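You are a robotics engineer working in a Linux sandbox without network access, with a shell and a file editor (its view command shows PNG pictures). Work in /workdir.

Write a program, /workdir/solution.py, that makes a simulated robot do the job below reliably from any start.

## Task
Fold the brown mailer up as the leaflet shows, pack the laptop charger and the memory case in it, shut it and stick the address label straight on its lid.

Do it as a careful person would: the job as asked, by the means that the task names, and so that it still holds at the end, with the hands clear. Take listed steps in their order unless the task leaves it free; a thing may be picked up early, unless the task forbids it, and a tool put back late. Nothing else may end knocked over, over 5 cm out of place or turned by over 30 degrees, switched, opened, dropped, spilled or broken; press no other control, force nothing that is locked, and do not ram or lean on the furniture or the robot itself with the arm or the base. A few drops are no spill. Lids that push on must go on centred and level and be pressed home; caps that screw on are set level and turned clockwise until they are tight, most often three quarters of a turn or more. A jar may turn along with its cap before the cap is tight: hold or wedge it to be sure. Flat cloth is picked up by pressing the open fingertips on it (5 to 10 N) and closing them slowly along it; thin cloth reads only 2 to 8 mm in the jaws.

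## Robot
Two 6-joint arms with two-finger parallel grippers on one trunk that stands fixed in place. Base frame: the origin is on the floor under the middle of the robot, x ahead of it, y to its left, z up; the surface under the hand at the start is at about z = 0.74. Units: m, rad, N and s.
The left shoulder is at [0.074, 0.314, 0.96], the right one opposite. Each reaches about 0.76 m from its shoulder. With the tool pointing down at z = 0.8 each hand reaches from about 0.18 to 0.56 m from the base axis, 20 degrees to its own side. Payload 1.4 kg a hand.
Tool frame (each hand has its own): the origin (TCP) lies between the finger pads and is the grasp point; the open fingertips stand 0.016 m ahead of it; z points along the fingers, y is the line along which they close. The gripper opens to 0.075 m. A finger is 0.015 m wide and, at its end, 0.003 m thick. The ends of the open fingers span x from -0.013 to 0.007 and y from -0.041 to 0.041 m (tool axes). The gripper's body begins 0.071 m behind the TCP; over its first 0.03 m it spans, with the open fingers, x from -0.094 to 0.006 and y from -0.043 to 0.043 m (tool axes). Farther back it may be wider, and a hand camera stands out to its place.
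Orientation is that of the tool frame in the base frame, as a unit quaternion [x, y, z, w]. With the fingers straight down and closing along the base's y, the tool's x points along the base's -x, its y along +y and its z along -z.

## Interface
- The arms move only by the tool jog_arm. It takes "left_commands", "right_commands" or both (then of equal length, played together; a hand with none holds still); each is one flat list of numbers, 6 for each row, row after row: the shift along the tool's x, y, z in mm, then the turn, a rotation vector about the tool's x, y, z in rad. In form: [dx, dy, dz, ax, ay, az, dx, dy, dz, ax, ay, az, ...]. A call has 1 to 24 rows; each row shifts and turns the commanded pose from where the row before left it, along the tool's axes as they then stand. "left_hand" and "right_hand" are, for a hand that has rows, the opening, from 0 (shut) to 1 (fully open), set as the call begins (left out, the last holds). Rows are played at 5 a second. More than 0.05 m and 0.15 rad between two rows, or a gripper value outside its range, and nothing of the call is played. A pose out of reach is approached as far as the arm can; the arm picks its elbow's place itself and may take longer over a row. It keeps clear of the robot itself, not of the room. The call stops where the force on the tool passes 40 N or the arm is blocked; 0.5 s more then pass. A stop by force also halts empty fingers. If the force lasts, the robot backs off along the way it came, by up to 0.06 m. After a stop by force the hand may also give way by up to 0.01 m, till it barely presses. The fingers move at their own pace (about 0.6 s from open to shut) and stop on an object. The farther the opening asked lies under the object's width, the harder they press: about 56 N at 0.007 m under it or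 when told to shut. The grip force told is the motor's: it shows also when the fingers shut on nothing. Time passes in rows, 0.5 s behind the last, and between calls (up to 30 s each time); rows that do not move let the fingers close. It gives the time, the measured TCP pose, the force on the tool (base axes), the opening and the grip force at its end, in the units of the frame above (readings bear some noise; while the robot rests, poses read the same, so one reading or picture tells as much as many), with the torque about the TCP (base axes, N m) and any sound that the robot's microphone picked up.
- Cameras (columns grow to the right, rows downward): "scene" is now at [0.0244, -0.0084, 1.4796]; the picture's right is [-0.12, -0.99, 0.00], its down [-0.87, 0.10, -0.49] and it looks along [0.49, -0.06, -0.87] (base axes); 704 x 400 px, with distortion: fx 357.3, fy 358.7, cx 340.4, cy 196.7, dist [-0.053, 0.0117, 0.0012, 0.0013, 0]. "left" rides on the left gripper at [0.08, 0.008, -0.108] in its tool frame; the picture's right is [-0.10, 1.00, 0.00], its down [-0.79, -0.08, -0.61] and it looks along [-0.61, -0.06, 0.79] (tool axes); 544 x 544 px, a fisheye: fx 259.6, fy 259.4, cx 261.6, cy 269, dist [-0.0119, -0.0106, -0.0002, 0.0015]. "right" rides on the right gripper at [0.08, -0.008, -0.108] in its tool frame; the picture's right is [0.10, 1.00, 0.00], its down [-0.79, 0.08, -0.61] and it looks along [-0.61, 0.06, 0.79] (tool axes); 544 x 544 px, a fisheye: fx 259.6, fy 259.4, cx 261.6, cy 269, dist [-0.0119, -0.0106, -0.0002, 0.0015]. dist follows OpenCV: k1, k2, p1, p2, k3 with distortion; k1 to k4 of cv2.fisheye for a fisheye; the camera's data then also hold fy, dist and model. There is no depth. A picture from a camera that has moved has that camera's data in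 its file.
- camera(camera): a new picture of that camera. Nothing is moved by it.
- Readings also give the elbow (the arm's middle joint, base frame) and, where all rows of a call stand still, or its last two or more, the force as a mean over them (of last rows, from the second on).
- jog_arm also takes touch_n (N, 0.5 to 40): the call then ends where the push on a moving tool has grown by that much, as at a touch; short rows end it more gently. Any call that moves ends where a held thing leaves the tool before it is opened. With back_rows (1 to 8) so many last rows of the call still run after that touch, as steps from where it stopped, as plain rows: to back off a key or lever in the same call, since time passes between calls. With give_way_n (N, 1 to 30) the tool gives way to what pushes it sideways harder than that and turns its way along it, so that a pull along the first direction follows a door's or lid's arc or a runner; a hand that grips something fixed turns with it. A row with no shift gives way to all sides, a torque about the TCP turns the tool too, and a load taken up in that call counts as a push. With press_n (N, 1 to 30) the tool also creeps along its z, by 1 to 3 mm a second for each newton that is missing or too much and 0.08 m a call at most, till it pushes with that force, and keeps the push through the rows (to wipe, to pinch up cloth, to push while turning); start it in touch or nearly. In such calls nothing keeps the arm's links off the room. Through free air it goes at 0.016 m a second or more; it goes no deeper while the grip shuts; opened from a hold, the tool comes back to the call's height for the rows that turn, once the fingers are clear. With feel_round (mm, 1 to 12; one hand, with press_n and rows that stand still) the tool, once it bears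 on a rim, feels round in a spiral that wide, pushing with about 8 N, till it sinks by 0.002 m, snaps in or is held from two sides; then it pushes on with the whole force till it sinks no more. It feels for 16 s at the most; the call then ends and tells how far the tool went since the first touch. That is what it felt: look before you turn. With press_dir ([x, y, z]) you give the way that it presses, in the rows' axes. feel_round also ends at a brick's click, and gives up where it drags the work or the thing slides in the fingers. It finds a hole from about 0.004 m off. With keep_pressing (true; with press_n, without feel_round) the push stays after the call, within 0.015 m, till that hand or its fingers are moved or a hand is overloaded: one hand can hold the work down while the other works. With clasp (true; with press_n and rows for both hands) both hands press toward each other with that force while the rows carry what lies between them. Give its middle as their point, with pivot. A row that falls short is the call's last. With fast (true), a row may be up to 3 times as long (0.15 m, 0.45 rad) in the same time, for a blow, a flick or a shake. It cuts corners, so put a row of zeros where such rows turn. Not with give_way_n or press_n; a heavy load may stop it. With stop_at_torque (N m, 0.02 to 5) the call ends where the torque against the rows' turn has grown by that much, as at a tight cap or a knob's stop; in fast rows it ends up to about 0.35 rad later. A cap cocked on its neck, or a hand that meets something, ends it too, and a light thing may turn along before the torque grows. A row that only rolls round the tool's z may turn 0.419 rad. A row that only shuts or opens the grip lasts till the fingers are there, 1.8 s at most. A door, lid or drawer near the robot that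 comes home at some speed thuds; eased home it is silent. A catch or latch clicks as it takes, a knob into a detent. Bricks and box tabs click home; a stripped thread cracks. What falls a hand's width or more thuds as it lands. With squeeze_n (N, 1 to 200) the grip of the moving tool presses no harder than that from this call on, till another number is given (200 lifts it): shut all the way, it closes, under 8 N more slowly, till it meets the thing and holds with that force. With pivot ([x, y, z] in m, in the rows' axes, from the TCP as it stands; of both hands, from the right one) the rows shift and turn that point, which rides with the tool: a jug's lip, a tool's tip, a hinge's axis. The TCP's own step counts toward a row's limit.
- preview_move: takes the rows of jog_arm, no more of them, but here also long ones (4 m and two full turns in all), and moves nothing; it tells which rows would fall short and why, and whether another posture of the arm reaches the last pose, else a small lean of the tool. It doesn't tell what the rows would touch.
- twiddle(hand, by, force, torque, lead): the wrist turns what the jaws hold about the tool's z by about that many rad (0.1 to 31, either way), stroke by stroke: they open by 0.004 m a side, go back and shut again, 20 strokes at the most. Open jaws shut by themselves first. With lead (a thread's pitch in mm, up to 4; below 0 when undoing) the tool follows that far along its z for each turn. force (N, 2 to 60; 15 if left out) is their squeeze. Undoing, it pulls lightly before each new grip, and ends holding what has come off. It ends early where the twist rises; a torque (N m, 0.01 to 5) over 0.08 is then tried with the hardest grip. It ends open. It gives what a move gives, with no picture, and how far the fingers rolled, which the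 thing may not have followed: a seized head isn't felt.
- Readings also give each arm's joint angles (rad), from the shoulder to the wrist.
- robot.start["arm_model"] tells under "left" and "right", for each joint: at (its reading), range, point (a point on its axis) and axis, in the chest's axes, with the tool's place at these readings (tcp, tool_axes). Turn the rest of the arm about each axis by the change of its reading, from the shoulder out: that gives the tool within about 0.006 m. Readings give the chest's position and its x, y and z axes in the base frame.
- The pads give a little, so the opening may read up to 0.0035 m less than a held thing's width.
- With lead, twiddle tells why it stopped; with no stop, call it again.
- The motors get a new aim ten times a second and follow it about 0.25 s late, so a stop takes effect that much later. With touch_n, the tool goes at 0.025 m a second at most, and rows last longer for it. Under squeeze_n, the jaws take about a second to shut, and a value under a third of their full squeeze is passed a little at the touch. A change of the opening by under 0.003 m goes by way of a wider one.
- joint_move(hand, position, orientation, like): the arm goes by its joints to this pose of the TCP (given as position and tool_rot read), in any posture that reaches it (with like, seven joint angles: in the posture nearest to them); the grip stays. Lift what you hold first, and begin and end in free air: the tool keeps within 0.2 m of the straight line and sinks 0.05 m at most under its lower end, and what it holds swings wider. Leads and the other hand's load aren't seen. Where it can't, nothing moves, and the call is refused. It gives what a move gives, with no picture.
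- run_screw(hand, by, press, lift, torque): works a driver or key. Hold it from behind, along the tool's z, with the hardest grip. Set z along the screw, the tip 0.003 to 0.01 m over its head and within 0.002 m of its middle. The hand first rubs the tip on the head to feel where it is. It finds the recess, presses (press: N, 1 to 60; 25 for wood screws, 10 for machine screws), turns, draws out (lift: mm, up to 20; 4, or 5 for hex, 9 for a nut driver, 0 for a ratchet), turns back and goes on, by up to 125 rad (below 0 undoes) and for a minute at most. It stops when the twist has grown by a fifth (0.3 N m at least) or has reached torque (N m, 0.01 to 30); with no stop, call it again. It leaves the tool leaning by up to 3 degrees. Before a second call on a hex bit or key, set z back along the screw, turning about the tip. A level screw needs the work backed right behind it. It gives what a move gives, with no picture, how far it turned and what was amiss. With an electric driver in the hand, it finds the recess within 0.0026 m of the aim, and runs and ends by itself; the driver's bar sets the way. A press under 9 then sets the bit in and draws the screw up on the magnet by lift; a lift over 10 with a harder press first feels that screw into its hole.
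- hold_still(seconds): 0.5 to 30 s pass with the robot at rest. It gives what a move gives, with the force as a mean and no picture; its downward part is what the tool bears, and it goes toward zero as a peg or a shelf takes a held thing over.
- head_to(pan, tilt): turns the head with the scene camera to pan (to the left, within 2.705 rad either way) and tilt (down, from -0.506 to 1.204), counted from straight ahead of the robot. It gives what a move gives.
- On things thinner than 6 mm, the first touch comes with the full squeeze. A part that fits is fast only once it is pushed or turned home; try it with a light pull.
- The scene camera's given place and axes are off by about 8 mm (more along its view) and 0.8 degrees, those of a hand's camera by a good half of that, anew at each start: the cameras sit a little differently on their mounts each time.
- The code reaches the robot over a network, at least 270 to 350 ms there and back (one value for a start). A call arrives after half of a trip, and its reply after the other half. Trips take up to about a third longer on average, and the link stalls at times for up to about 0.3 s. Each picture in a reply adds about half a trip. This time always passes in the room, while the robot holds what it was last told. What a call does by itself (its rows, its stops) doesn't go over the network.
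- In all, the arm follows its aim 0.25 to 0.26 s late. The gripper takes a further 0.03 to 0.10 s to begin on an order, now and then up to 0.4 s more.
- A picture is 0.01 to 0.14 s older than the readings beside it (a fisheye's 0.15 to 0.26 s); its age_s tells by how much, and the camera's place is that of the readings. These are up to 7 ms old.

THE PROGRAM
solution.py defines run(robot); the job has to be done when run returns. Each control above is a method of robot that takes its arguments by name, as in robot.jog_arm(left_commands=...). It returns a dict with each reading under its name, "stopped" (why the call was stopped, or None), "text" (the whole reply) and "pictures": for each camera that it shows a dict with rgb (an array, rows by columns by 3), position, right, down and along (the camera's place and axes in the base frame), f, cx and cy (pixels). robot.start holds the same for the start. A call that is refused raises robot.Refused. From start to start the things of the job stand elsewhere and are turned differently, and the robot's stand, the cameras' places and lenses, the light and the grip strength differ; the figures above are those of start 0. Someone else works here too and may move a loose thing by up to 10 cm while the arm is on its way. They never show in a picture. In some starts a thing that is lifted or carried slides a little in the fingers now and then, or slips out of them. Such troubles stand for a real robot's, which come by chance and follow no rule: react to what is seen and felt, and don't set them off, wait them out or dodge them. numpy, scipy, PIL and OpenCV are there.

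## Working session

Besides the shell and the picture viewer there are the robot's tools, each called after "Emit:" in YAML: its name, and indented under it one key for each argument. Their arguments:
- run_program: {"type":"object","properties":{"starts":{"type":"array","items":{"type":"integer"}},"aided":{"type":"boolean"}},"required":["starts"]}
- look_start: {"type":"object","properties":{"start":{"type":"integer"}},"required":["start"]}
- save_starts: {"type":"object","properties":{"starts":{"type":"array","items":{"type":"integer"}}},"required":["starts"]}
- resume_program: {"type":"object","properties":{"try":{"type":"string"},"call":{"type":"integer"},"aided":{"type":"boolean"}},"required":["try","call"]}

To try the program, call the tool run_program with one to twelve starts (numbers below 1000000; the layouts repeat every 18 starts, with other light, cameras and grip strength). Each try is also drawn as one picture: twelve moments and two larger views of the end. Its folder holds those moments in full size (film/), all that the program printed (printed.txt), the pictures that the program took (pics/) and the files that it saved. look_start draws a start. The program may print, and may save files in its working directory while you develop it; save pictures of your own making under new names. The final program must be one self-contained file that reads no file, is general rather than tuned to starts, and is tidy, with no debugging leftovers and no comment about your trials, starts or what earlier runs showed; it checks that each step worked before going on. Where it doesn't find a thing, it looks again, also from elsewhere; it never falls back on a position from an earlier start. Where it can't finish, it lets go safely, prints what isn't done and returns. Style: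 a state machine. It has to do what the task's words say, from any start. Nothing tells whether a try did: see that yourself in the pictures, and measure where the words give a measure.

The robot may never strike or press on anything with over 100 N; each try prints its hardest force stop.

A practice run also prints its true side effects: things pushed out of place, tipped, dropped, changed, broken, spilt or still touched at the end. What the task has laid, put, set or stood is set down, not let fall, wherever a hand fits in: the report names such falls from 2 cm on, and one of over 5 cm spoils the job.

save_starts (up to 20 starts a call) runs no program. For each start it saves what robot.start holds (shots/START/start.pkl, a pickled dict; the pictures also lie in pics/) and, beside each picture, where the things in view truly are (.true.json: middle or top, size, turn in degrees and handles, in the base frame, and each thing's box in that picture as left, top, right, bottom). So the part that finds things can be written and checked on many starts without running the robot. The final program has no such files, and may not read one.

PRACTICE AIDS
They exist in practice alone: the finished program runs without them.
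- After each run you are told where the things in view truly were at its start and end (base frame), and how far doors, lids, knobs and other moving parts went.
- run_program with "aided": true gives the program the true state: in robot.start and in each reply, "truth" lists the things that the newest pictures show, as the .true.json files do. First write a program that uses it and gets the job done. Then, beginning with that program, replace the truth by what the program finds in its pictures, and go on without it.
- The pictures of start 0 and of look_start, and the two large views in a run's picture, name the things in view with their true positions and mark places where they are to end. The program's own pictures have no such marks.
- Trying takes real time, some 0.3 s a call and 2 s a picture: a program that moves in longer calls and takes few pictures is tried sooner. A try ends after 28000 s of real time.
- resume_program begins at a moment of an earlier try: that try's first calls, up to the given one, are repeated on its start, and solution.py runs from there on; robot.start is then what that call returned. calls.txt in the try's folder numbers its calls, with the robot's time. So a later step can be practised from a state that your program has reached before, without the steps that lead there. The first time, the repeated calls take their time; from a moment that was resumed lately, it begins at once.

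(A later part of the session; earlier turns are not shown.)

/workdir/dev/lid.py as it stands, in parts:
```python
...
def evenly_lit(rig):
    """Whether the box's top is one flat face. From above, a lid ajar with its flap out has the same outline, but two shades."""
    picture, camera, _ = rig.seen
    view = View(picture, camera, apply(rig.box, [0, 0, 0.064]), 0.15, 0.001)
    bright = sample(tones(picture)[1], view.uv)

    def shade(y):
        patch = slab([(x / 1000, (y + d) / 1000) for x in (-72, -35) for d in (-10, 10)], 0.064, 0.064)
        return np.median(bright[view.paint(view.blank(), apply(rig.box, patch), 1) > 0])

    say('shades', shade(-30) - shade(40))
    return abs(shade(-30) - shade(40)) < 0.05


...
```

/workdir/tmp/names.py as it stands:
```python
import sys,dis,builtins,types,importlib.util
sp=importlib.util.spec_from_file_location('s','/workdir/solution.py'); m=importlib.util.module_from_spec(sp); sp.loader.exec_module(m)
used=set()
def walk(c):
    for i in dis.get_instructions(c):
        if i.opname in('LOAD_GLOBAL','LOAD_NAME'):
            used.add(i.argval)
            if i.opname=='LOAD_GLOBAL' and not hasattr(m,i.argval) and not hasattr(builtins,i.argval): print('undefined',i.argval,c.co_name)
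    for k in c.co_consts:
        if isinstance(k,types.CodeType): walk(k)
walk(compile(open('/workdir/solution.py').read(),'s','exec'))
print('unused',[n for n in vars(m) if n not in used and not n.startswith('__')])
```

```bash
cd /workdir; cat dev/job.py dev/dbg.py dev/all.py; cat tmp/ev.py; cat tmp/sum.sh
```

```text
# ---------------------------------------------------------------- the job, state by state
# Each state goes by what was last seen: it names the next state if its part is done, or else has one try at it.
LEFT, RIGHT = HANDS


def off_by(pose, goal):
    """How far (mm) and by what turn (degrees) a pose on the table is off the goal."""
    d = inv(goal) @ pose
    return 1000 * np.abs(d[:2, 3]).max(), abs(yaw_of(d))


def bring(rig, goal, shift=12, turn=4):
    """Slides the mailer to the goal, unless it is there within so many mm and degrees."""
    for _ in range(4):
        before = rig.box
        if (np.array(off_by(rig.box, goal)) < (shift, turn)).all():
            return
        if rig.folds["F"] > 70:
            ready(rig, [LEFT])
            hold_wall(rig, LEFT, goal, 0)
            release_wall(rig, LEFT)
        else:
            drag(rig, goal, 35 if rig.folds["B"] < 20 else -5)
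        look(rig)
        if max(off_by(rig.box, before)) < 4 and max(off_by(rig.box, goal)) < 20:
            return
    if max(off_by(rig.box, goal)) > 25:
        raise Trouble("the mailer does not slide into place")


def survey(rig):
    """Finds the blank and the feeder, and picks a place to work: in reach of both hands and clear of the feeder."""
    find_mailer(rig)
    rig.seen = sight(rig)
    locate(rig, LABEL)
    rig.place = frame([0.357, np.clip(rig.things[LABEL][1, 3] + 0.335, 0.02, 0.06), TABLE], rz(-90))
    return learn_hands


def learn_hands(rig):
    look(rig)
    bring(rig, frame([rig.place[0, 3], np.clip(rig.box[1, 3], -0.09, rig.place[1, 3]), TABLE], rz(-90)), 20, 6)
    calibrated = calibrate_hands(rig)
    park(rig)
    picture = rig.picture("scene")
    unmoved = calibrated and max(off_by(find_blank(picture), rig.box)) < 30
    return lay_ready if unmoved and settle_camera(rig, picture, (0.3, 0.3, 0.1)) else learn_hands


def stage(rig, k):
    return rig.place @ frame([*np.array(STAGES[k]) / 1000, 0])


def staged(rig, name, k):
    shift, turn = off_by(rig.things[name], stage(rig, k))
    return shift < 16 and min(turn, 180 - turn) < 14


def lay_ready(rig):
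    """Lays both items beside the work place, out of the hands' way."""
    find_items(rig)
    plans = []
    for order in ((CHARGER, CASE), (CASE, CHARGER)):
        for k, name in enumerate(order):
            other = order[1 - k]
            room = gap(stage(rig, k), (110, 70, 0), rig.things[other], SIZE[other])
            way = sum(np.linalg.norm((rig.things[n] - stage(rig, j))[:2, 3]) for j, n in enumerate(order))
            if not staged(rig, name, k):
                plans.append((way + 0.05 * max(0, 5 - room), name, k))
            elif staged(rig, other, 1 - k):
                return nick_strips
    _, name, k = min(plans)
    move_item(rig, name, stage(rig, k))
    return lay_ready


def nick_strips(rig):
    """Starts the creases of the flat panels that a finger has to get under later."""
    hand = next((h for h in HANDS if rig.folds[h[0] + "i"] < 8), None)
    if hand is None:
        return nick_wing
    bring(rig, rig.place)
    nick(rig, hand, (230, 0), -90, 0, 65)
    look(rig, {hand[0] + "i": (0, 40)})
    return nick_strips


def nick_wing(rig):
    if rig.folds["lw"] > 11:
        return nick_front
    bring(rig, rig.place)
    nick(rig, LEFT, (142, 196), -90, 0, 57, lean=34)
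    look(rig, dict(lw=(0, 45)))
    return nick_wing


def nick_front(rig):
    if rig.folds["F"] > 16:
        return back_wall
    bring(rig, frame([0.013, 0, 0]) @ rig.place, 7 if rig.tries[nick_front] % 3 == 1 else 20)
    nick(rig, LEFT, (50, -124.5), 0, -90, 65, 24)
    look(rig, dict(F=(0, 45)))
    return nick_front


def back_wall(rig):
    if rig.folds["B"] > 66:
        return front_wall
    bring(rig, rig.place, 14, 5)
    ready(rig)
    raise_back(rig, LEFT)
    look(rig, dict(B=(0, 95), L=(-22, 8)))
    return back_wall


def front_wall(rig):
    if rig.folds["F"] > 75:
        return ears
    if rig.folds["F"] <= 16:
        return nick_front
    bring(rig, rig.place, 20, 8)
    ready(rig)
    raise_front(rig, LEFT, rig.folds["F"])
    look(rig, dict(F=(0, 95)))
    return front_wall


def open_side(rig):
    """The hand whose side wall is to be folded next."""
    return next((h for h in HANDS if not rolled(rig.folds, h[0])), None)


def side_place(rig, hand):
    """The work place, moved to the left as far as the right hand needs to pass the feeder."""
    feeder = rig.things[LABEL] @ frame([0, 0.025, 0])
    places = [frame([0, shift / 1000, 0]) @ rig.place for shift in range(0, 91 if hand == RIGHT else 1, 15)]
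    return next((p for p in places if gap(p @ frame([0.27, -0.025, 0]), (150, 230, 0), feeder, (120, 118, 0)) > 25), places[-1])


def ears(rig):
    hand = open_side(rig)
    if hand is None:
        return pack
    if min(rig.folds[hand[0] + "fe"], rig.folds[hand[0] + "be"]) > 65:
        return side_wall
    bring(rig, side_place(rig, hand), 20, 7)
    ready(rig)
    hold_middle(rig, OTHER[hand])
    turn_ears(rig, hand)
    if hand == LEFT:
        straighten_walls(rig, hand)
    let_go(rig, OTHER[hand], 130)
    look(rig, {hand[0] + "fe": (0, 98), hand[0] + "be": (0, 98)})
    return ears


def side_wall(rig):
    hand = open_side(rig)
    bring(rig, side_place(rig, hand), 20, 7)
    ready(rig)
    hold_middle(rig, OTHER[hand])
    roll_side(rig, hand, rig.folds[hand[0] + "i"] > 45)
    let_go(rig, OTHER[hand], 130)
    look(rig, {hand[0] + "o": (0, 90), hand[0] + "t": (0, 84), hand[0] + "i": (0, 102)})
    return ears


def pack(rig):
    bring(rig, rig.place, 20, 7)
    find_items(rig)
    for name, other in ((CHARGER, CASE), (CASE, CHARGER)):
        if in_box(rig.box, rig.things[name], name):
            continue
        turn = off_by(rig.things[name], rig.box)[1]
        if min(turn, 180 - turn) < 40 and -0.34 < apply(inv(rig.box), rig.things[name][:3, 3])[0] < -0.17:
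            pack_item(rig, name)
        else:
            spots = stage(rig, 0), stage(rig, 1)
            move_item(rig, name, max(spots, key=lambda spot: gap(spot, SIZE[name], rig.things[other], SIZE[other])))
        return pack
    return wings


def wings(rig):
    hand = next((h for h in HANDS if rig.folds[h[0] + "w"] < 84), None)
    if hand is None:
        return flap
    wing = hand[0] + "w"
    ready(rig)
    hold_wall(rig, OTHER[hand], rig.place)
    if rig.folds[wing] < 40:
        bend_wing(rig, hand, rig.folds[wing])
    look(rig, {wing: (0, 97), "L": (-20, 10)}, hands=[hand])
    if rig.folds[wing] > 35:
        ready(rig, [hand])
        flatten_wing(rig, hand)
    release_wall(rig, OTHER[hand])
    look(rig, {wing: (0, 97), "L": (-20, 10)})
    return wings


def flap(rig):
    if rig.folds["T"] > 36:
        return shut
    ready(rig)
    hold_wall(rig, LEFT, rig.place)
    bend_flap(rig, RIGHT)
    release_wall(rig, LEFT)
    look(rig, dict(T=(0, 56), L=(-14, 1)))
    return flap


def shut(rig):
    if rig.rise < 6:
        return fetch_label
    if rig.rise > 80:
        bring(rig, rig.place, 20, 7)
    ready(rig)
    hold_rim(rig, LEFT)
    if on_rim(rig, LEFT) and rig.rise > 80:
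        bend_lid(rig, RIGHT)
        rig.folds.update(B=91, L=24)
    if on_rim(rig, LEFT):
        tuck_flap(rig, RIGHT)
    else:
        let_go(rig, LEFT, 90)
    look_at_lid(rig)
    return shut


def fetch_label(rig):
    """Turns the box so that the hand can lay the label on it, and takes the label."""
    locate(rig, LABEL)
    ready(rig)
    cameras = (0, 180) if rig.tries[fetch_label] == 1 else (rig.grip_side,)
    grasps = [(camera, pitch) for pitch in (32, 42, 52, 60) for camera in cameras]
    rig.grip_side, pitch = next((g for g in grasps if reach(rig.arms[RIGHT], label_way(rig, *g), 0.05) is not None), grasps[-1])
    say('camera', rig.grip_side, pitch)
    goal = frame([0.42, rig.place[1, 3], TABLE], rz(-75 if rig.grip_side == 0 else -60))
    if (np.array(off_by(rig.box, goal)) > (20, 7)).any() and rig.tries[fetch_label] < 3:
        push_box(rig, goal)
    elif take_label(rig, rig.grip_side, pitch):
        return stick_label
    else:
        rig.move({RIGHT: [rig.arms[RIGHT].goal]}, grip={RIGHT: 0.03}, rest=2)
    look_at_lid(rig)
    return fetch_label if rig.rise < 6 else shut


def stick_label(rig):
    laying = aim_label(rig, rig.grip_side)
    lay_label(rig, laying)
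    free_label(rig, laying)
    rig.things[LABEL] = rig.box @ frame([SPOT / 1000, 0, LID_TOP / 1000])
    look(rig, SHUT)
    if not see_label(rig):
        raise Trouble("the label is not on the lid")
    return rub_down


def rub_down(rig):
    ready(rig)
    rub_label(rig)
    look_at_lid(rig)
    if not see_label(rig) or off_by(rig.things[LABEL], rig.box)[1] > 8:
        raise Trouble("the label does not lie straight on the lid")
    if rig.rise > 6:
        raise Trouble("the lid has come open")
    return None


# The states in their order: how often each may come up, and what is missing until it is through.
STATES = {survey: (1, "finding the things"), learn_hands: (3, "calibrating the hands"), lay_ready: (12, "laying the items ready"),
          nick_strips: (9, "creasing the side strips"), nick_wing: (6, "creasing the left wing"),
          nick_front: (9, "creasing the front wall"), back_wall: (8, "raising the back wall"),
          front_wall: (8, "raising the front wall"), ears: (18, "turning the ears in"), side_wall: (8, "rolling the side walls"),
          pack: (12, "packing the charger and the memory case"), wings: (7, "folding the lid's wings"),
          flap: (4, "folding the tuck flap"), shut: (6, "shutting the lid"), fetch_label: (7, "taking the label"),
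          stick_label: (1, "sticking the label on"), rub_down: (1, "rubbing the label down")}


def withdraw(rig):
    """Sets down what a hand holds, lets go and takes both hands away."""
    for hand, arm in rig.arms.items():
        arm.rest()
        if arm.width > 0.03 and arm.squeeze > 10:
            rig.move({hand: [frame([0, 0, TABLE + 0.02 - arm.goal[2, 3]]) @ arm.goal]}, speed=0.05, touch_n=12)
        rig.move({hand: [arm.goal]}, grip={hand: arm.width + 0.008}, rest=2)
        let_go(rig, hand, 80)
    park(rig)


def work(rig, state):
    """Goes through the states from this one on. Where one does not succeed, it lets go and tells what is not done."""
    try:
        while state:
            rig.tries[state] += 1
            if rig.tries[state] > STATES[state][0]:
                raise Trouble(f"{STATES[state][1]} does not succeed")
            mark(rig, state.__name__ + str(rig.tries[state]))
            state = state(rig)
        print("The mailer is folded, packed, shut and labelled.")
    except (Trouble, rig.robot.Refused) as trouble:
        say('Trouble:', traceback.format_exc()[-500:])
        missing = [what for _, what in list(STATES.values())[list(STATES).index(state):]]
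        print(f"Stopped: {trouble}. Not done: {'; '.join(missing)}.")
        with suppress(Trouble, rig.robot.Refused):
            withdraw(rig)


import pickle, time, os, sys, traceback
np.set_printoptions(precision=1, suppress=True, linewidth=200)
LOG = []; DEFL = []; PICS = None
class Counted:
    def __init__(s, robot, n=0): s._r = robot; s.n = n; s.start = robot.start; s.Refused = robot.Refused; s.truth = robot.start.get('truth')
    def __getattr__(s, k):
        f = getattr(s._r, k)
        def g(**a):
            s.n += 1
            r = f(**a)
            if r.get('truth'): s.truth = list({t['name']: t for t in (s.truth or []) + r['truth']}.values())
            return r
        return g
OUT = []; HIDE = ()
def say(*a):
    OUT.append(' '.join(str(x) for x in a)); open('out.txt','a').write(OUT[-1]+'\n')
def extras(r):
    return [l.replace('approached as far as the arm can','')[:110] for l in r['text'].split('\n') if not l.startswith(('left_','right_','chest','head','t:')) and 'joints allow' not in l and not l.startswith('stops so far')]
SHORT = {'front wall':'F','back wall':'B','lid':'L','tuck flap':'T'}
for _a in ('left','right'):
    for _n,_k in (('front ear','fe'),('back ear','be'),('outer wall','o'),('wall top','t'),('inner wall','i'),('lid wing','w')): SHORT[_a+' '+_n] = _a[0]+_k
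def angles(rig, thr=1.5):
    T = rig.robot.truth or []
    s = ' '.join(sorted(f"{SHORT[t['name'][13:]]}={t['now']:.0f}" for t in T if t['name'][13:] in SHORT and 'now' in t and abs(t['now'])>thr and SHORT[t['name'][13:]] not in HIDE))
    for t in T:
        if t['name']=='brown mailer': s += f" |{t['centre'][0]*1000:.0f},{t['centre'][1]*1000:.0f},{t['yaw']:.0f}" + (f" tilt{t['tilt']}" if t['tilt']>1 else '')
    return s
def show(rig, tag='', *hands, pic=False):
    o = f"#{rig.robot.n} {tag}"
    for h in hands:
        a = rig.arms[h]; F = (rig.box[:3,:3].T@a.force)*[-a.side,1,1]
        o += f" {h[0]}({','.join(f'{x:.0f}' for x in rig.tip(h))})F({','.join(f'{x:.0f}' for x in F)})w{a.width*1000:.0f}"
    say(o, angles(rig), *extras(rig.reply))
    if pic and PICS: shot(rig, hands[0] if PICS=='hand' else PICS, tag)
_play = Rig.play
def _logged(self, angles, grip, options):
    q0 = {h: self.arms[h].q for h in angles}
    r = _play(self, angles, grip, options)
    for h in angles: a = self.arms[h]; DEFL.append(dict(h=h, n=getattr(self.robot,'n',0), q0=q0[h], path=np.array(angles[h]), lead=a.lead, q=a.q, F=a.force, M=self.reply[h+'_wrist_torque']))
    return r
Rig.play = _logged
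def shot(rig, c, tag=''):
    p = rig.robot.camera(camera=c)
    LOG.append(dict(cam=c, tag=tag, n=rig.robot.n, pic=p['pictures'][c], truth=p.get('truth'), q={h:a.q for h,a in rig.arms.items()}, w={h:a.width for h,a in rig.arms.items()}, box=getattr(rig,'box',None)))
    return Picture(p['pictures'][c])
def state(rig):
    d = {k:v for k,v in rig.__dict__.items() if k not in ('robot','arms')}
    d['tries'] = {k.__name__: v for k, v in rig.tries.items()}
    d['seen'] = rig.seen and (rig.seen[0].__dict__, *rig.seen[1:])
    d['reply'] = {k:v for k,v in rig.reply.items() if k!='pictures'}
    return dict(rig=d, arms={h:{k:v for k,v in a.__dict__.items() if k!='chain'} for h,a in rig.arms.items()}, chains={h:a.chain.__dict__ for h,a in rig.arms.items()}, n=rig.robot.n)
def mark(rig, name):
    pickle.dump(state(rig), open(f'cp_{name}.pkl','wb')); say('MARK', name, rig.robot.n, 't', rig.reply['t'], time.strftime('%H:%M:%S')); pickle.dump(dict(log=LOG), open('log.pkl','wb'))
def restore(robot, path, cls=None):
    import glob
    ds = [pickle.load(open(p,'rb')) for p in glob.glob(path)]; ds = [d.get('state', d) for d in ds]
    def far(d):
        r = d['rig']['reply']
        return sum(np.abs(np.array(r[k]) - robot.start[k]).sum() for k in ('left_joint angles', 'right_joint angles') if k in robot.start) + 0.001 * abs(r['t'] - robot.start.get('t', 0))
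    d = min(ds, key=far)
    say('resumed', d['n'], d['rig']['reply']['t'], robot.start.get('t'), far(d))
    rig = (cls or Rig).__new__(cls or Rig); rig.__dict__.update(d['rig']); rig.robot = Counted(robot, d['n']); rig.arms = {}
    rig.tries = Counter({globals()[k]: v for k, v in rig.tries.items() if k in globals()})
    if rig.seen: p = Picture.__new__(Picture); p.__dict__.update(rig.seen[0]); rig.seen = (p, *rig.seen[1:])
    for h in HANDS:
        a = Arm.__new__(Arm); a.__dict__.update(d['arms'][h]); a.chain = Chain.__new__(Chain); a.chain.__dict__.update(d['chains'][h]); rig.arms[h] = a
    return rig
def run(robot):
    rig = restore(robot, RESUME) if RESUME else Rig(Counted(robot))
    try: go(rig)
    except Exception: say(traceback.format_exc()[-900:])
    finally: pickle.dump(dict(log=LOG, defl=DEFL, state=state(rig)), open('log.pkl','wb'))
Rig.picture = lambda self, c: shot(self, c, sys._getframe(2).f_code.co_name)
def fresh(): return {t['name']: t for t in LOG[-1]['truth'] or []}
def true_box(rig):
    t = {x['name']: x for x in rig.robot.truth}['brown mailer']
    return frame([t['centre'][0], t['centre'][1], TABLE], rz(t['yaw']))
def compare(rig, fit):
    T = fresh(); o = f"#{rig.robot.n} look q{fit.quality:.2f} |{rig.box[0,3]*1000:.0f},{rig.box[1,3]*1000:.0f},{yaw_of(rig.box):.0f}"
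    if 'brown mailer' in T:
        d = inv(true_box(rig)) @ rig.box; o += f" err{d[0,3]*1000:.0f},{d[1,3]*1000:.0f},{yaw_of(d):.1f}" + (f" TILT{T['brown mailer']['tilt']}" if T['brown mailer']['tilt'] > 1 else '')
    now = {SHORT[n[13:]]: t['now'] for n, t in T.items() if n[13:] in SHORT and 'now' in t}
    for k, v in rig.folds.items():
        if k[0] in 'lr' and k[1:] in LOCKED and rolled(rig.folds, k[0]) and abs(v - now.get(k, v)) < 9: continue
        if abs(v) > 3 or abs(now.get(k, 0)) > 3: o += f" {k}={v:.0f}" + (f"/{now[k]:.0f}" + '!' * int(abs(v - now[k]) > 9) if k in now else '')
    say(o)
def compare_thing(rig, name):
    t = fresh().get(name); p = rig.things[name]
    say(f"  {name[:6]} {p[0,3]*1000:.0f},{p[1,3]*1000:.0f},{yaw_of(p):.0f}", *([f"err{(p[:2,3]-t['centre'][:2])*1000} {(yaw_of(p)-t['yaw']+90)%180-90:.0f} z{t['centre'][2]} t{t['tilt']}"] if t else []))
def lab(rig):
    if rig.robot.truth: say(*[f"  label {apply(inv(true_box(rig)), t['centre'])*1000} y{t['yaw']-yaw_of(true_box(rig)):.0f} t{t['tilt']} {np.array(t['foot_top_z'])*1000-740}" for t in rig.robot.truth if 'address' in t['name']])
RESUME = None; PICS = None
def go(rig): work(rig, survey)
import sys,pickle,glob; sys.path.insert(0,'/workdir')
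import solution as S
from solution import *
S.say=lambda *a:print(round(float(a[1]),3),end=' ')
for f in sorted(glob.glob('runs/07[0-5]*/cp_fetch_label*.pkl')+glob.glob('runs/07[0-5]*/cp_rub*.pkl')):
    d=pickle.load(open(f,'rb'))['rig']
    class R: pass
    r=R(); p=Picture.__new__(Picture); p.__dict__.update(d['seen'][0]); r.seen=(p,*d['seen'][1:]); r.box=d['box']
    print(f[5:-4],evenly_lit(r))
n=${1:-$(ls runs | tail -1 | cut -c1-3)}
for d in runs/${n}_*; do echo "== ${d#runs/}: $(grep MARK $d/out.txt | awk '{printf "%s@%s ", $2, $3}' | sed -E 's/[a-z_]+[0-9]+@([0-9]+) ([a-z_]+[0-9]+@\1 )/\2/g; s/[a-z_]+[0-9]+@([0-9]+) ([a-z_]+[0-9]+@\1 )/\2/g; s/^.*(nick_strips1)/\1/')"; grep -E "Trouble:|Error|Refused" $d/out.txt | tail -1 | cut -c1-200; done
```

```bash
cd /workdir; sed -i 's/return abs(shade(-30) - shade(40)) < 0.05/return shade(-30) - shade(40) < 0.03/' dev/lid.py; ./build.sh all.py; python3 tmp/ev.py; python3 tmp/names.py; cat dev/base.py dev/arm.py dev/rig.py
```

```text
-0.05 070_start15/cp_fetch_label1 True
-0.037 070_start15/cp_fetch_label2 True
-0.037 070_start15/cp_rub_down1 True
-0.057 070_start2/cp_fetch_label1 True
-0.039 070_start2/cp_fetch_label2 True
-0.041 070_start2/cp_rub_down1 True
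-0.05 070_start3/cp_fetch_label1 True
-0.033 070_start3/cp_fetch_label2 True
-0.034 070_start4/cp_fetch_label1 True
-0.028 070_start4/cp_fetch_label2 True
-0.034 070_start4/cp_rub_down1 True
-0.036 070_start7/cp_fetch_label1 True
-0.028 070_start7/cp_fetch_label2 True
-0.027 070_start7/cp_fetch_label3 True
-0.027 070_start7/cp_rub_down1 True
-0.074 071_start14/cp_fetch_label1 True
-0.044 071_start14/cp_fetch_label2 True
-0.043 071_start14/cp_rub_down1 True
0.117 073_start14/cp_fetch_label1 False
-0.07 075_start25/cp_fetch_label1 True
-0.046 075_start25/cp_fetch_label2 True
-0.039 075_start25/cp_fetch_label3 True
-0.035 075_start25/cp_rub_down1 True
0.101 075_start31/cp_fetch_label1 False
-0.088 075_start33/cp_fetch_label1 True
-0.059 075_start33/cp_fetch_label2 True
-0.039 075_start33/cp_fetch_label3 True
-0.033 075_start33/cp_rub_down1 True
-0.056 075_start35/cp_fetch_label1 True
-0.04 075_start35/cp_fetch_label2 True
-0.041 075_start35/cp_rub_down1 True
unused ['os', 'run']
import re
from collections import Counter, namedtuple
from contextlib import suppress
from itertools import product

import numpy as np
import cv2
from scipy.optimize import least_squares
from scipy.spatial.transform import Rotation as Rot

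HANDS = ("left", "right")
TABLE = 0.74


def unit(v):
    v = np.asarray(v, float)
    return v / np.linalg.norm(v)


def rotvec(v):
    return cv2.Rodrigues(np.asarray(v, float))[0]


def logrot(R):
    return Rot.from_matrix(R).as_rotvec()


def rx(deg):
    return rotvec([np.radians(deg), 0, 0])


def ry(deg):
    return rotvec([0, np.radians(deg), 0])


def rz(deg):
    return rotvec([0, 0, np.radians(deg)])


def frame(p=(0, 0, 0), R=None):
    T = np.eye(4)
    T[:3, 3] = p
    if R is not None:
        T[:3, :3] = R
    return T


def inv(T):
    return frame(-T[:3, :3].T @ T[:3, 3], T[:3, :3].T)


def apply(T, P):
    return np.asarray(P, float) @ T[:3, :3].T + T[:3, 3]


def twist(x):
    return frame(x[:3], rotvec(x[3:6]))


def hinge(point, axis, angle):
    R = rotvec(np.asarray(axis, float) * angle)
    return frame(point - R @ point, R)


def blend(A, B, s):
    turn = logrot(A[:3, :3].T @ B[:3, :3])
    return frame(A[:3, 3] + s * (B[:3, 3] - A[:3, 3]), A[:3, :3] @ rotvec(turn * s))


DOWN = np.diag([-1.0, 1.0, -1.0])


def tool_pose(reply, hand):
    return frame(reply[hand + "_position"], Rot.from_quat(reply[hand + "_tool_rot"]).as_matrix())


class Picture:
    """A picture with its lens model and the camera's pose as the robot gives it."""

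    def __init__(self, data):
        self.rgb = np.asarray(data["rgb"])
        self.fisheye = data.get("model") == "fisheye"
        self.f = np.array([data["f"], data.get("fy", data["f"])], float)
        self.c = np.array([data["cx"], data["cy"]], float)
        self.dist = np.asarray(data.get("dist", np.zeros(5)), float)
        axes = np.array([data["right"], data["down"], data["along"]], float).T
        self.pose = frame(data["position"], Rot.from_matrix(axes).as_matrix())

    def pixels(self, P):
        """Pixels of points given in the camera's frame."""
        x, y, z = P[..., 0], P[..., 1], P[..., 2]
        k = self.dist
        if self.fisheye:
            r = np.hypot(x, y) + 1e-12
            t = np.arctan2(r, z)
            t2 = np.minimum(t * t, 2.0)
            s = t * (1 + t2 * (k[0] + t2 * (k[1] + t2 * (k[2] + t2 * k[3])))) / r
            return np.stack([x * s, y * s], -1) * self.f + self.c
        z = np.maximum(z, 1e-3)
        x, y = x / z, y / z
        r2 = np.minimum(x * x + y * y, 3.0)
        s = 1 + r2 * (k[0] + r2 * (k[1] + r2 * k[4]))
        u = x * s + 2 * k[2] * x * y + k[3] * (r2 + 2 * x * x)
        v = y * s + k[2] * (r2 + 2 * y * y) + 2 * k[3] * x * y
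        return np.stack([u, v], -1) * self.f + self.c

    def project(self, P, pose=None):
        return self.pixels(apply(inv(self.pose if pose is None else pose), P))

    def rays(self, uv):
        """Unit rays, in the camera's frame, through the pixels."""
        uv = np.asarray(uv, float).reshape(-1, 1, 2)
        K = np.array([[self.f[0], 0, self.c[0]], [0, self.f[1], self.c[1]], [0, 0, 1]])
        if self.fisheye:
            xy = cv2.fisheye.undistortPoints(uv, K, self.dist[:4])
        else:
            xy = cv2.undistortPoints(uv, K, self.dist)
        d = np.c_[xy.reshape(-1, 2), np.ones(len(uv))]
        return d / np.linalg.norm(d, axis=1, keepdims=True)

    def on_level(self, uv, z, pose=None):
        pose = self.pose if pose is None else pose
        d = self.rays(uv) @ pose[:3, :3].T
        return pose[:3, 3] + d * ((z - pose[2, 3]) / d[:, 2])[:, None]

    def inside(self, uv, margin=4):
        h, w = self.rgb.shape[:2]
        ok = (uv[..., 0] > margin) & (uv[..., 0] < w - margin) & (uv[..., 1] > margin) & (uv[..., 1] < h - margin)
        if self.fisheye:
            ok &= np.linalg.norm(uv - self.c, axis=-1) < 272 - margin
        return ok

    def top_view(self, plane, xs, ys, pose=None):
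        """The picture redrawn on a plane: rows follow ys, columns xs. Also gives where it is valid."""
        X, Y = np.meshgrid(xs, ys)
        uv = self.project(apply(plane, np.stack([X, Y, 0 * X], -1)), pose).astype(np.float32)
        return cv2.remap(self.rgb, uv[..., 0], uv[..., 1], cv2.INTER_LINEAR), self.inside(uv)


class Chain:
    """Kinematics of one arm, from the robot's own arm model."""

    def __init__(self, start, hand):
        model = start["arm_model"][hand]
        chest = frame(start["chest position"], np.array(start["chest axes"], float).T)
        self.used = [i for i, a in enumerate(model["axis"]) if np.any(a)]
        self.at = np.array(model["at"])[self.used]
        self.range = np.array(model["range"])[self.used]
        self.points = apply(chest, np.array(model["point"])[self.used])
        self.axes = np.array([chest[:3, :3] @ unit(model["axis"][i]) for i in self.used])
        self.tool = chest @ frame(model["tcp"], Rot.from_matrix(np.array(model["tool_axes"]).T).as_matrix())

    def forward(self, q):
        """The tool's pose, and each joint's point and axis."""
        T = np.eye(4)
        points, axes = [], []
        for p, a, d in zip(self.points, self.axes, q - self.at):
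            points.append(apply(T, p))
            axes.append(T[:3, :3] @ a)
            T = T @ hinge(p, a, d)
        return T @ self.tool, np.array(points), np.array(axes)

    def inverse(self, goal, q, limits=None):
        """Joint angles near q that come closest to the pose, and how far (m) it is missed."""
        low, high = (self.range if limits is None else limits).T
        q = np.clip(q, low, high)
        for _ in range(40):
            T, points, axes = self.forward(q)
            e = np.r_[goal[:3, 3] - T[:3, 3], 0.05 * logrot(goal[:3, :3] @ T[:3, :3].T)]
            J = np.c_[np.cross(axes, T[:3, 3] - points), 0.05 * axes].T
            dq = np.linalg.solve(J.T @ J + 1e-6 * np.eye(6), J.T @ e)
            blocked = ((q <= low) & (dq < 0)) | ((q >= high) & (dq > 0))
            if blocked.any():
                J[:, blocked] = 0
                dq = np.linalg.solve(J.T @ J + 1e-6 * np.eye(6), J.T @ e)
            if np.abs(dq).max() < 2e-5:
                break
            q = np.clip(q + dq / max(1, np.abs(dq).max() / 0.3), low, high)
        return q, float(np.linalg.norm(e))


# ---------------------------------------------------------------- the arms
TIP = np.array([0.001, 0, 0.016])
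CORNER = np.array([0.006, 0, 0.016])    # the tip's lowest edge when the hand leans to its camera's side
PALM = np.array([0.006, 0, -0.071])     # the front edge of the gripper's body
HULL = np.array([(x, y, z) for y in (-43, 43) for x, z in ((6, -71), (-97, -71), (-75, -150))]
                + [(104, y, z) for y in (-20, 20) for z in (-104, -142)]) / 1000
CUBE = 0.045 * slab([(-1, -1), (-1, 1), (1, 1), (1, -1)], -1, 1)
STIFFNESS = np.array([80, 80, 80, 30, 11.5, 10.0])
LEAD = 0.125        # the robot drops a command that lies much farther than this from the tool
STRETCHED = 0.6     # the elbow is kept bent by this much
FRICTION = np.array([0.2, 0.36, 0.25, 0.08, 0.04, 0.035])


class Arm:
    """One arm: the pose last commanded, and a model of how the true pose differs from the one read."""

    def __init__(self, start, hand):
        self.hand = hand
        self.side = 1 if hand == "left" else -1
        self.chain = Chain(start, hand)
        self.errors = np.zeros(22)      # joint offsets (6), compliances (4), the camera's seat (6), the arm's foot (6)
        self.ahead = self.chain.inverse(frame([0.4, 0.3 * self.side, 0.85], DOWN), self.chain.at)[0]
        self.seat = inv(tool_pose(start, hand)) @ Picture(start["pictures"][hand]).pose
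        self.read(start)
        self.rest()

    def rest(self):
        """The command lies where the arm is."""
        self.command, self.aimed, self.lead = self.reading, self.q, np.zeros(6)

    def hangs_free(self):
        """In free air the arm rests where it was aimed. If it does not, a stop has shifted the command."""
        gap = inv(self.chain.forward(self.aimed)[0]) @ self.reading
        if np.linalg.norm(gap[:3, 3]) > 0.0028 or np.linalg.norm(logrot(gap[:3, :3])) > 0.016:
            say('resync', self.hand, gap[:3, 3] * 1000)
            self.command, self.aimed = self.chain.forward(self.q + self.lead)[0], self.q

    def leading(self, angles):
        """Commands that run ahead of these angles by as much as friction holds the joints back."""
        commands = []
        for q in angles:
            self.lead = np.clip(self.lead + 6 * (q - self.aimed), -FRICTION / STIFFNESS, FRICTION / STIFFNESS)
            self.aimed = q
            commands.append(q + self.lead)
        return commands

    def read(self, reply):
        self.reading = tool_pose(reply, self.hand)
        angles = np.array(reply[self.hand + "_joint angles"])[self.chain.used]
        self.q = self.chain.inverse(self.reading, angles)[0]
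        self.force = np.array(reply[self.hand + "_ft_force"])
        self.torque = np.array(reply[self.hand + "_wrist_torque"])
        self.width = reply[self.hand + "_gripper_width"]
        self.squeeze = reply[self.hand + "_gripper_force"]

    def loads(self, q):
        """Torque of the arm's own weight about each joint."""
        T, points, axes = self.chain.forward(q)
        masses = [(1, 1.5, (points[1] + points[2]) / 2), (2, 1.0, (points[2] + points[3]) / 2),
                  (3, 0.5, points[4]), (5, 1.0, apply(T, [-0.044, 0, -0.11]))]
        torque = np.zeros(6)
        for last, mass, at in masses:
            arm = at - points[:last + 1]
            torque[:last + 1] += 9.81 * mass * (axes[:last + 1, 1] * arm[:, 0] - axes[:last + 1, 0] * arm[:, 1])
        return torque

    def bend(self, q, errors=None):
        errors = self.errors if errors is None else errors
        return errors[:6] + np.r_[0, errors[6:10], 0] * self.loads(q)

    def foot(self, errors=None):
        errors = self.errors if errors is None else errors
        return frame(self.chain.points[0]) @ twist(errors[16:]) @ frame(-self.chain.points[0])

    def true_pose(self, q=None, errors=None):
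        q = self.q if q is None else q
        return self.foot(errors) @ self.chain.forward(q + self.bend(q, errors))[0]

    def error_ahead(self, errors):
        """How far the tool lies off its reading straight ahead of the shoulder, where the readings are at their best."""
        return (self.true_pose(self.ahead, errors) - self.chain.forward(self.ahead)[0])[:3, 3]

    def camera_pose(self, q=None, errors=None):
        errors = self.errors if errors is None else errors
        return self.true_pose(q, errors) @ self.seat @ twist(errors[10:16])

    def solve(self, goal, q):
        """Motor angles that truly put the tool at the goal, and how far it is missed."""
        limits = self.chain.range + [0.04, -0.04]
        limits[2, 0] = STRETCHED
        bend = self.bend(q)
        true, miss = self.chain.inverse(inv(self.foot()) @ goal, q + bend, limits + bend[:, None])
        return true - self.bend(true - bend), miss

    def pushing(self, pose, force, point=TIP):
        """The pose to aim at so that the soft arm rests at the given one while that point pushes with that force."""
        q = self.solve(pose, self.aimed)[0]
        T, points, axes = self.chain.forward(q)
        yielding = np.cross(axes, apply(T, point) - points) @ force / STIFFNESS
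        lead = np.linalg.norm((self.chain.forward(q + yielding)[0] - T)[:3, 3])
        return self.true_pose(q + yielding * LEAD / max(lead, LEAD))

    def bodies(self):
        """Blocks that together hold the arm and its hand."""
        joints, tool = self.chain.forward(self.q)[1], self.true_pose()
        return [apply(tool, HULL), apply(tool, np.r_[HULL[:2], HULL[3:5], slab([(0, -0.045), (0, 0.045)], 0, 0.016)])] + [
            np.r_[a + CUBE, b + CUBE] for a, b in zip(joints[2:], joints[3:])]

    def jaws(self):
        """Blocks that hold what the hand's own camera sees of it: the two fingers and the palm."""
        edges = [(x, self.width / 2 + y, z) for x in (-0.014, 0.008) for y, z in ((-0.001, 0.018), (0.005, 0.018), (-0.001, -0.071), (0.03, -0.071))]
        return [apply(self.true_pose(), points) for points in (edges, np.array(edges) * [1, -1, 1], HULL[[0, 1, 3, 4]])]

    @property
    def goal(self):
        """The true pose that the present command stands for."""
        return self.true_pose(self.aimed)


ERROR_MEAN = np.r_[[0] * 6, 0.0003, 0, 0.0095, 0.0038, [0] * 10, -0.019, 0]
ERROR_SPREAD = np.r_[[0.005] * 3, [0.06] * 3, 0.0005, 0.0005, 0.0015, 0.0015, [0.003] * 3, [0.004] * 3,
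                     [0.015] * 3, [0.004] * 3]


def calibrate(arms, box, views):
    """Fits both arms' errors and the blank's pose to hand pictures: (arm, angles, camera in box, information)."""
    weights = [np.linalg.cholesky(np.linalg.inv(4 * np.linalg.inv(H) + np.diag([4e-4] * 3 + [2e-3] * 3) ** 2)).T
               for *_, H in views]
    mean = np.r_[0, 0, 0, ERROR_MEAN, ERROR_MEAN]
    spread = np.r_[0.015, 0.015, 0.03, ERROR_SPREAD, ERROR_SPREAD]

    def unpack(x):
        return box @ twist([x[0], x[1], 0, 0, 0, x[2]]), dict(zip(HANDS, (x[3:25], x[25:])))

    def residual(x):
        moved, errors = unpack(x)
        gaps = [inv(moved @ seen) @ arm.camera_pose(q, errors[arm.hand]) for arm, q, seen, _ in views]
        return np.concatenate([w @ np.r_[g[:3, 3], logrot(g[:3, :3])] for w, g in zip(weights, gaps)]
                              + [(x - mean) / spread] + [arms[h].error_ahead(errors[h]) / 0.002 for h in HANDS])

    x = least_squares(residual, mean, x_scale=spread, max_nfev=8).x
    x = least_squares(residual, x, x_scale=spread, loss="soft_l1", f_scale=2.0, max_nfev=6).x
    fitted, errors = unpack(x)
    for h in HANDS:
        arms[h].errors = errors[h]
    return fitted, np.abs(residual(x)[:6 * len(views)]).reshape(-1, 6).max(1)


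LOST = "left the tool"
YIELD = np.array([4, 4, 4, 2, 1.2, 0.8]) / STIFFNESS


class Rig:
    """The robot, moved by true poses of its tools, and what it knows of the table."""

    def __init__(self, robot):
        self.robot = robot
        self.arms = {h: Arm(robot.start, h) for h in HANDS}
        self.reply = robot.start
        self.seat = np.eye(4)                       # how the scene camera sits off its given pose
        self.seen = self.floor = None               # the last sight of the scene, and the floor in it
        self.box = self.place = None                # where the mailer is, and where it is worked on
        self.folds = dict.fromkeys(CREASED, 0.0)
        self.things = {}
        self.grip_side = 0                          # the bearing of the hand's camera while it holds the label
        self.tries = Counter()

    @property
    def rise(self):
        """The lid's angle over the box."""
        return 180 - self.folds["L"] - self.folds["B"]

    def note(self, reply):
        self.reply = reply
        for arm in self.arms.values():
            arm.read(reply)
        return reply

    def wait(self, seconds=0.5):
        return self.note(self.robot.hold_still(seconds=seconds))

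    def at(self, hand, tip, axes, finger=0.0, push=None, point=TIP):
        """The pose with the fingertip at that place (mm, box frame), pushing with that force.

        Everything is given as for the right hand, and mirrored for the left. finger: the tip's offset along the tool's y.
        """
        flip = np.array([-self.arms[hand].side, 1, 1])
        place = (np.asarray(tip, float) - axes @ (1000 * point + [0, finger, 0])) / 1000
        pose = self.box @ frame(flip * place, flip[:, None] * axes * flip[[1, 0, 2]])
        return pose if push is None else self.arms[hand].pushing(pose, self.box[:3, :3] @ (flip * push), point)

    def tip(self, hand, finger=0.0, point=TIP):
        """Where the fingertip is, in the terms of at()."""
        arm = self.arms[hand]
        return 1000 * apply(inv(self.box) @ arm.true_pose(), point - [0, arm.side * finger / 1000, 0]) * [-arm.side, 1, 1]

    def heard(self, sound):
        return any(line.startswith("heard") and sound in line for line in self.reply["text"].split("\n"))

    def picture(self, camera):
        return Picture(self.robot.camera(camera=camera)["pictures"][camera])

    def move(self, paths, speed=0.2, grip=None, rest=0, carrying=False, **options):
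        """Leads each hand through its true poses, the hands in step. Gives the reason if it was stopped."""
        paths = {h: [self.arms[h].goal] + list(p) for h, p in paths.items()}
        legs = max(len(p) for p in paths.values()) - 1
        paths = {h: p + p[-1:] * (legs + 1 - len(p)) for h, p in paths.items()}
        angles = {h: [self.arms[h].aimed] for h in paths}
        step, turn = min(speed / 5, 0.036), min(0.05 + speed * 0.4, 0.11)
        for k in range(legs):
            gaps = [inv(p[k]) @ p[k + 1] for p in paths.values()]
            n = max(max(np.linalg.norm(g[:3, 3]) / step, np.linalg.norm(logrot(g[:3, :3])) / turn) for g in gaps)
            n = max(1, int(np.ceil(n - 1e-3)))
            for h, p in paths.items():
                for i in range(1, n + 1):
                    q, miss = self.arms[h].solve(blend(p[k], p[k + 1], i / n), angles[h][-1])
                    if miss > 0.003 and i == n: say('MISS', h, k, round(miss * 1000), q * 57.3)
                    if miss > 0.025:
                        raise Trouble(f"the {h} hand cannot reach {np.round(p[k + 1][:3, 3], 3)}")
                    angles[h].append(q)
        angles = self.smoothed(angles, rest)
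        total = len(next(iter(angles.values()))) - 1
        size = int(np.ceil(total / np.ceil(total / 24)))
        for first in range(0, total, size):
            aims = {h: arm.goal for h, arm in self.arms.items()}
            stopped = self.play({h: q[first + 1:first + size + 1] for h, q in angles.items()}, grip or {}, options)
            if stopped and LOST in stopped and not carrying:
                # Card slipping from between the fingers is no fault: both hands take up what they were doing.
                done = min(first + int(re.search(r"in row (\d+)", self.reply["text"]).group(1)), total)
                left = {h: [arm.true_pose(q) for q in angles[h][done:]] if h in angles else [aims[h]]
                        for h, arm in self.arms.items()}
                return self.move(left, speed, grip, **options)
            if stopped:
                return stopped
        return None

    def allows(self, hand, q):
        """Whether the robot would let the arm take these angles."""
        arm = self.arms[hand]
        step = inv(arm.command) @ arm.chain.forward(q)[0]
        row = [float(v) for v in np.r_[step[:3, 3] * 1000, logrot(step[:3, :3])]]
        return "every row is in reach" in self.robot.preview_move(**{hand + "_commands": row})["text"]

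    def follow(self, hand, pose, **options):
        """Moves on to the pose against a springy load, aiming past it by as much as the arm has given way so far."""
        arm = self.arms[hand]
        aim = arm.solve(pose, arm.aimed)[0] + np.clip(arm.aimed - arm.q, -YIELD, YIELD)
        return self.move({hand: [arm.true_pose(aim)]}, **options)

    def smoothed(self, angles, rest):
        """The rows of angles with long steps split up, and rows at rest added."""
        rows = {h: q[:1] for h, q in angles.items()}
        for steps in zip(*(zip(q, q[1:]) for q in angles.values())):
            gaps = [inv(self.arms[h].chain.forward(a)[0]) @ self.arms[h].chain.forward(b)[0] for h, (a, b) in zip(angles, steps)]
            n = 1 + int(max(max(np.linalg.norm(g[:3, 3]) / 0.04, np.linalg.norm(logrot(g[:3, :3])) / 0.12) for g in gaps))
            for h, (a, b) in zip(angles, steps):
                rows[h] += list(np.linspace(a, b, n + 1)[1:])
        return {h: q + q[-1:] * rest for h, q in rows.items()}

    def play(self, angles, grip, options):
        """One call of jog_arm, which also keeps track of where the commands now lie."""
        call, poses = dict(options), {}
        for h, qs in angles.items():
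            arm = self.arms[h]
            poses[h] = [arm.command] + [arm.chain.forward(q)[0] for q in arm.leading(qs)]
            steps = [inv(a) @ b for a, b in zip(poses[h], poses[h][1:])]
            call[h + "_commands"] = [float(v) for d in steps for v in np.r_[d[:3, 3] * 1000, logrot(d[:3, :3])]]
            if h in grip:
                call[h + "_hand"] = float(np.clip(grip[h] / 0.075, 0, 1))
        reply = self.note(self.robot.jog_arm(**call))
        short = [h for h in angles if f"{h} hand out of reach" in reply["text"]]
        for h, arm in self.arms.items():
            if reply["stopped"] or h in short:
                arm.rest()
            elif h in angles:
                arm.command = poses[h][-1]
        return reply["stopped"] or ("out of reach" if short else None)


def facing(camera, out=0.0, back=0.0):
    """Tool axes in the box frame: fingers down, the camera towards that bearing, the wrist leaning out and back."""
    return ry(out) @ rx(back) @ rz(camera + 180) @ DOWN


class Trouble(Exception):
    """A step did not work."""
```

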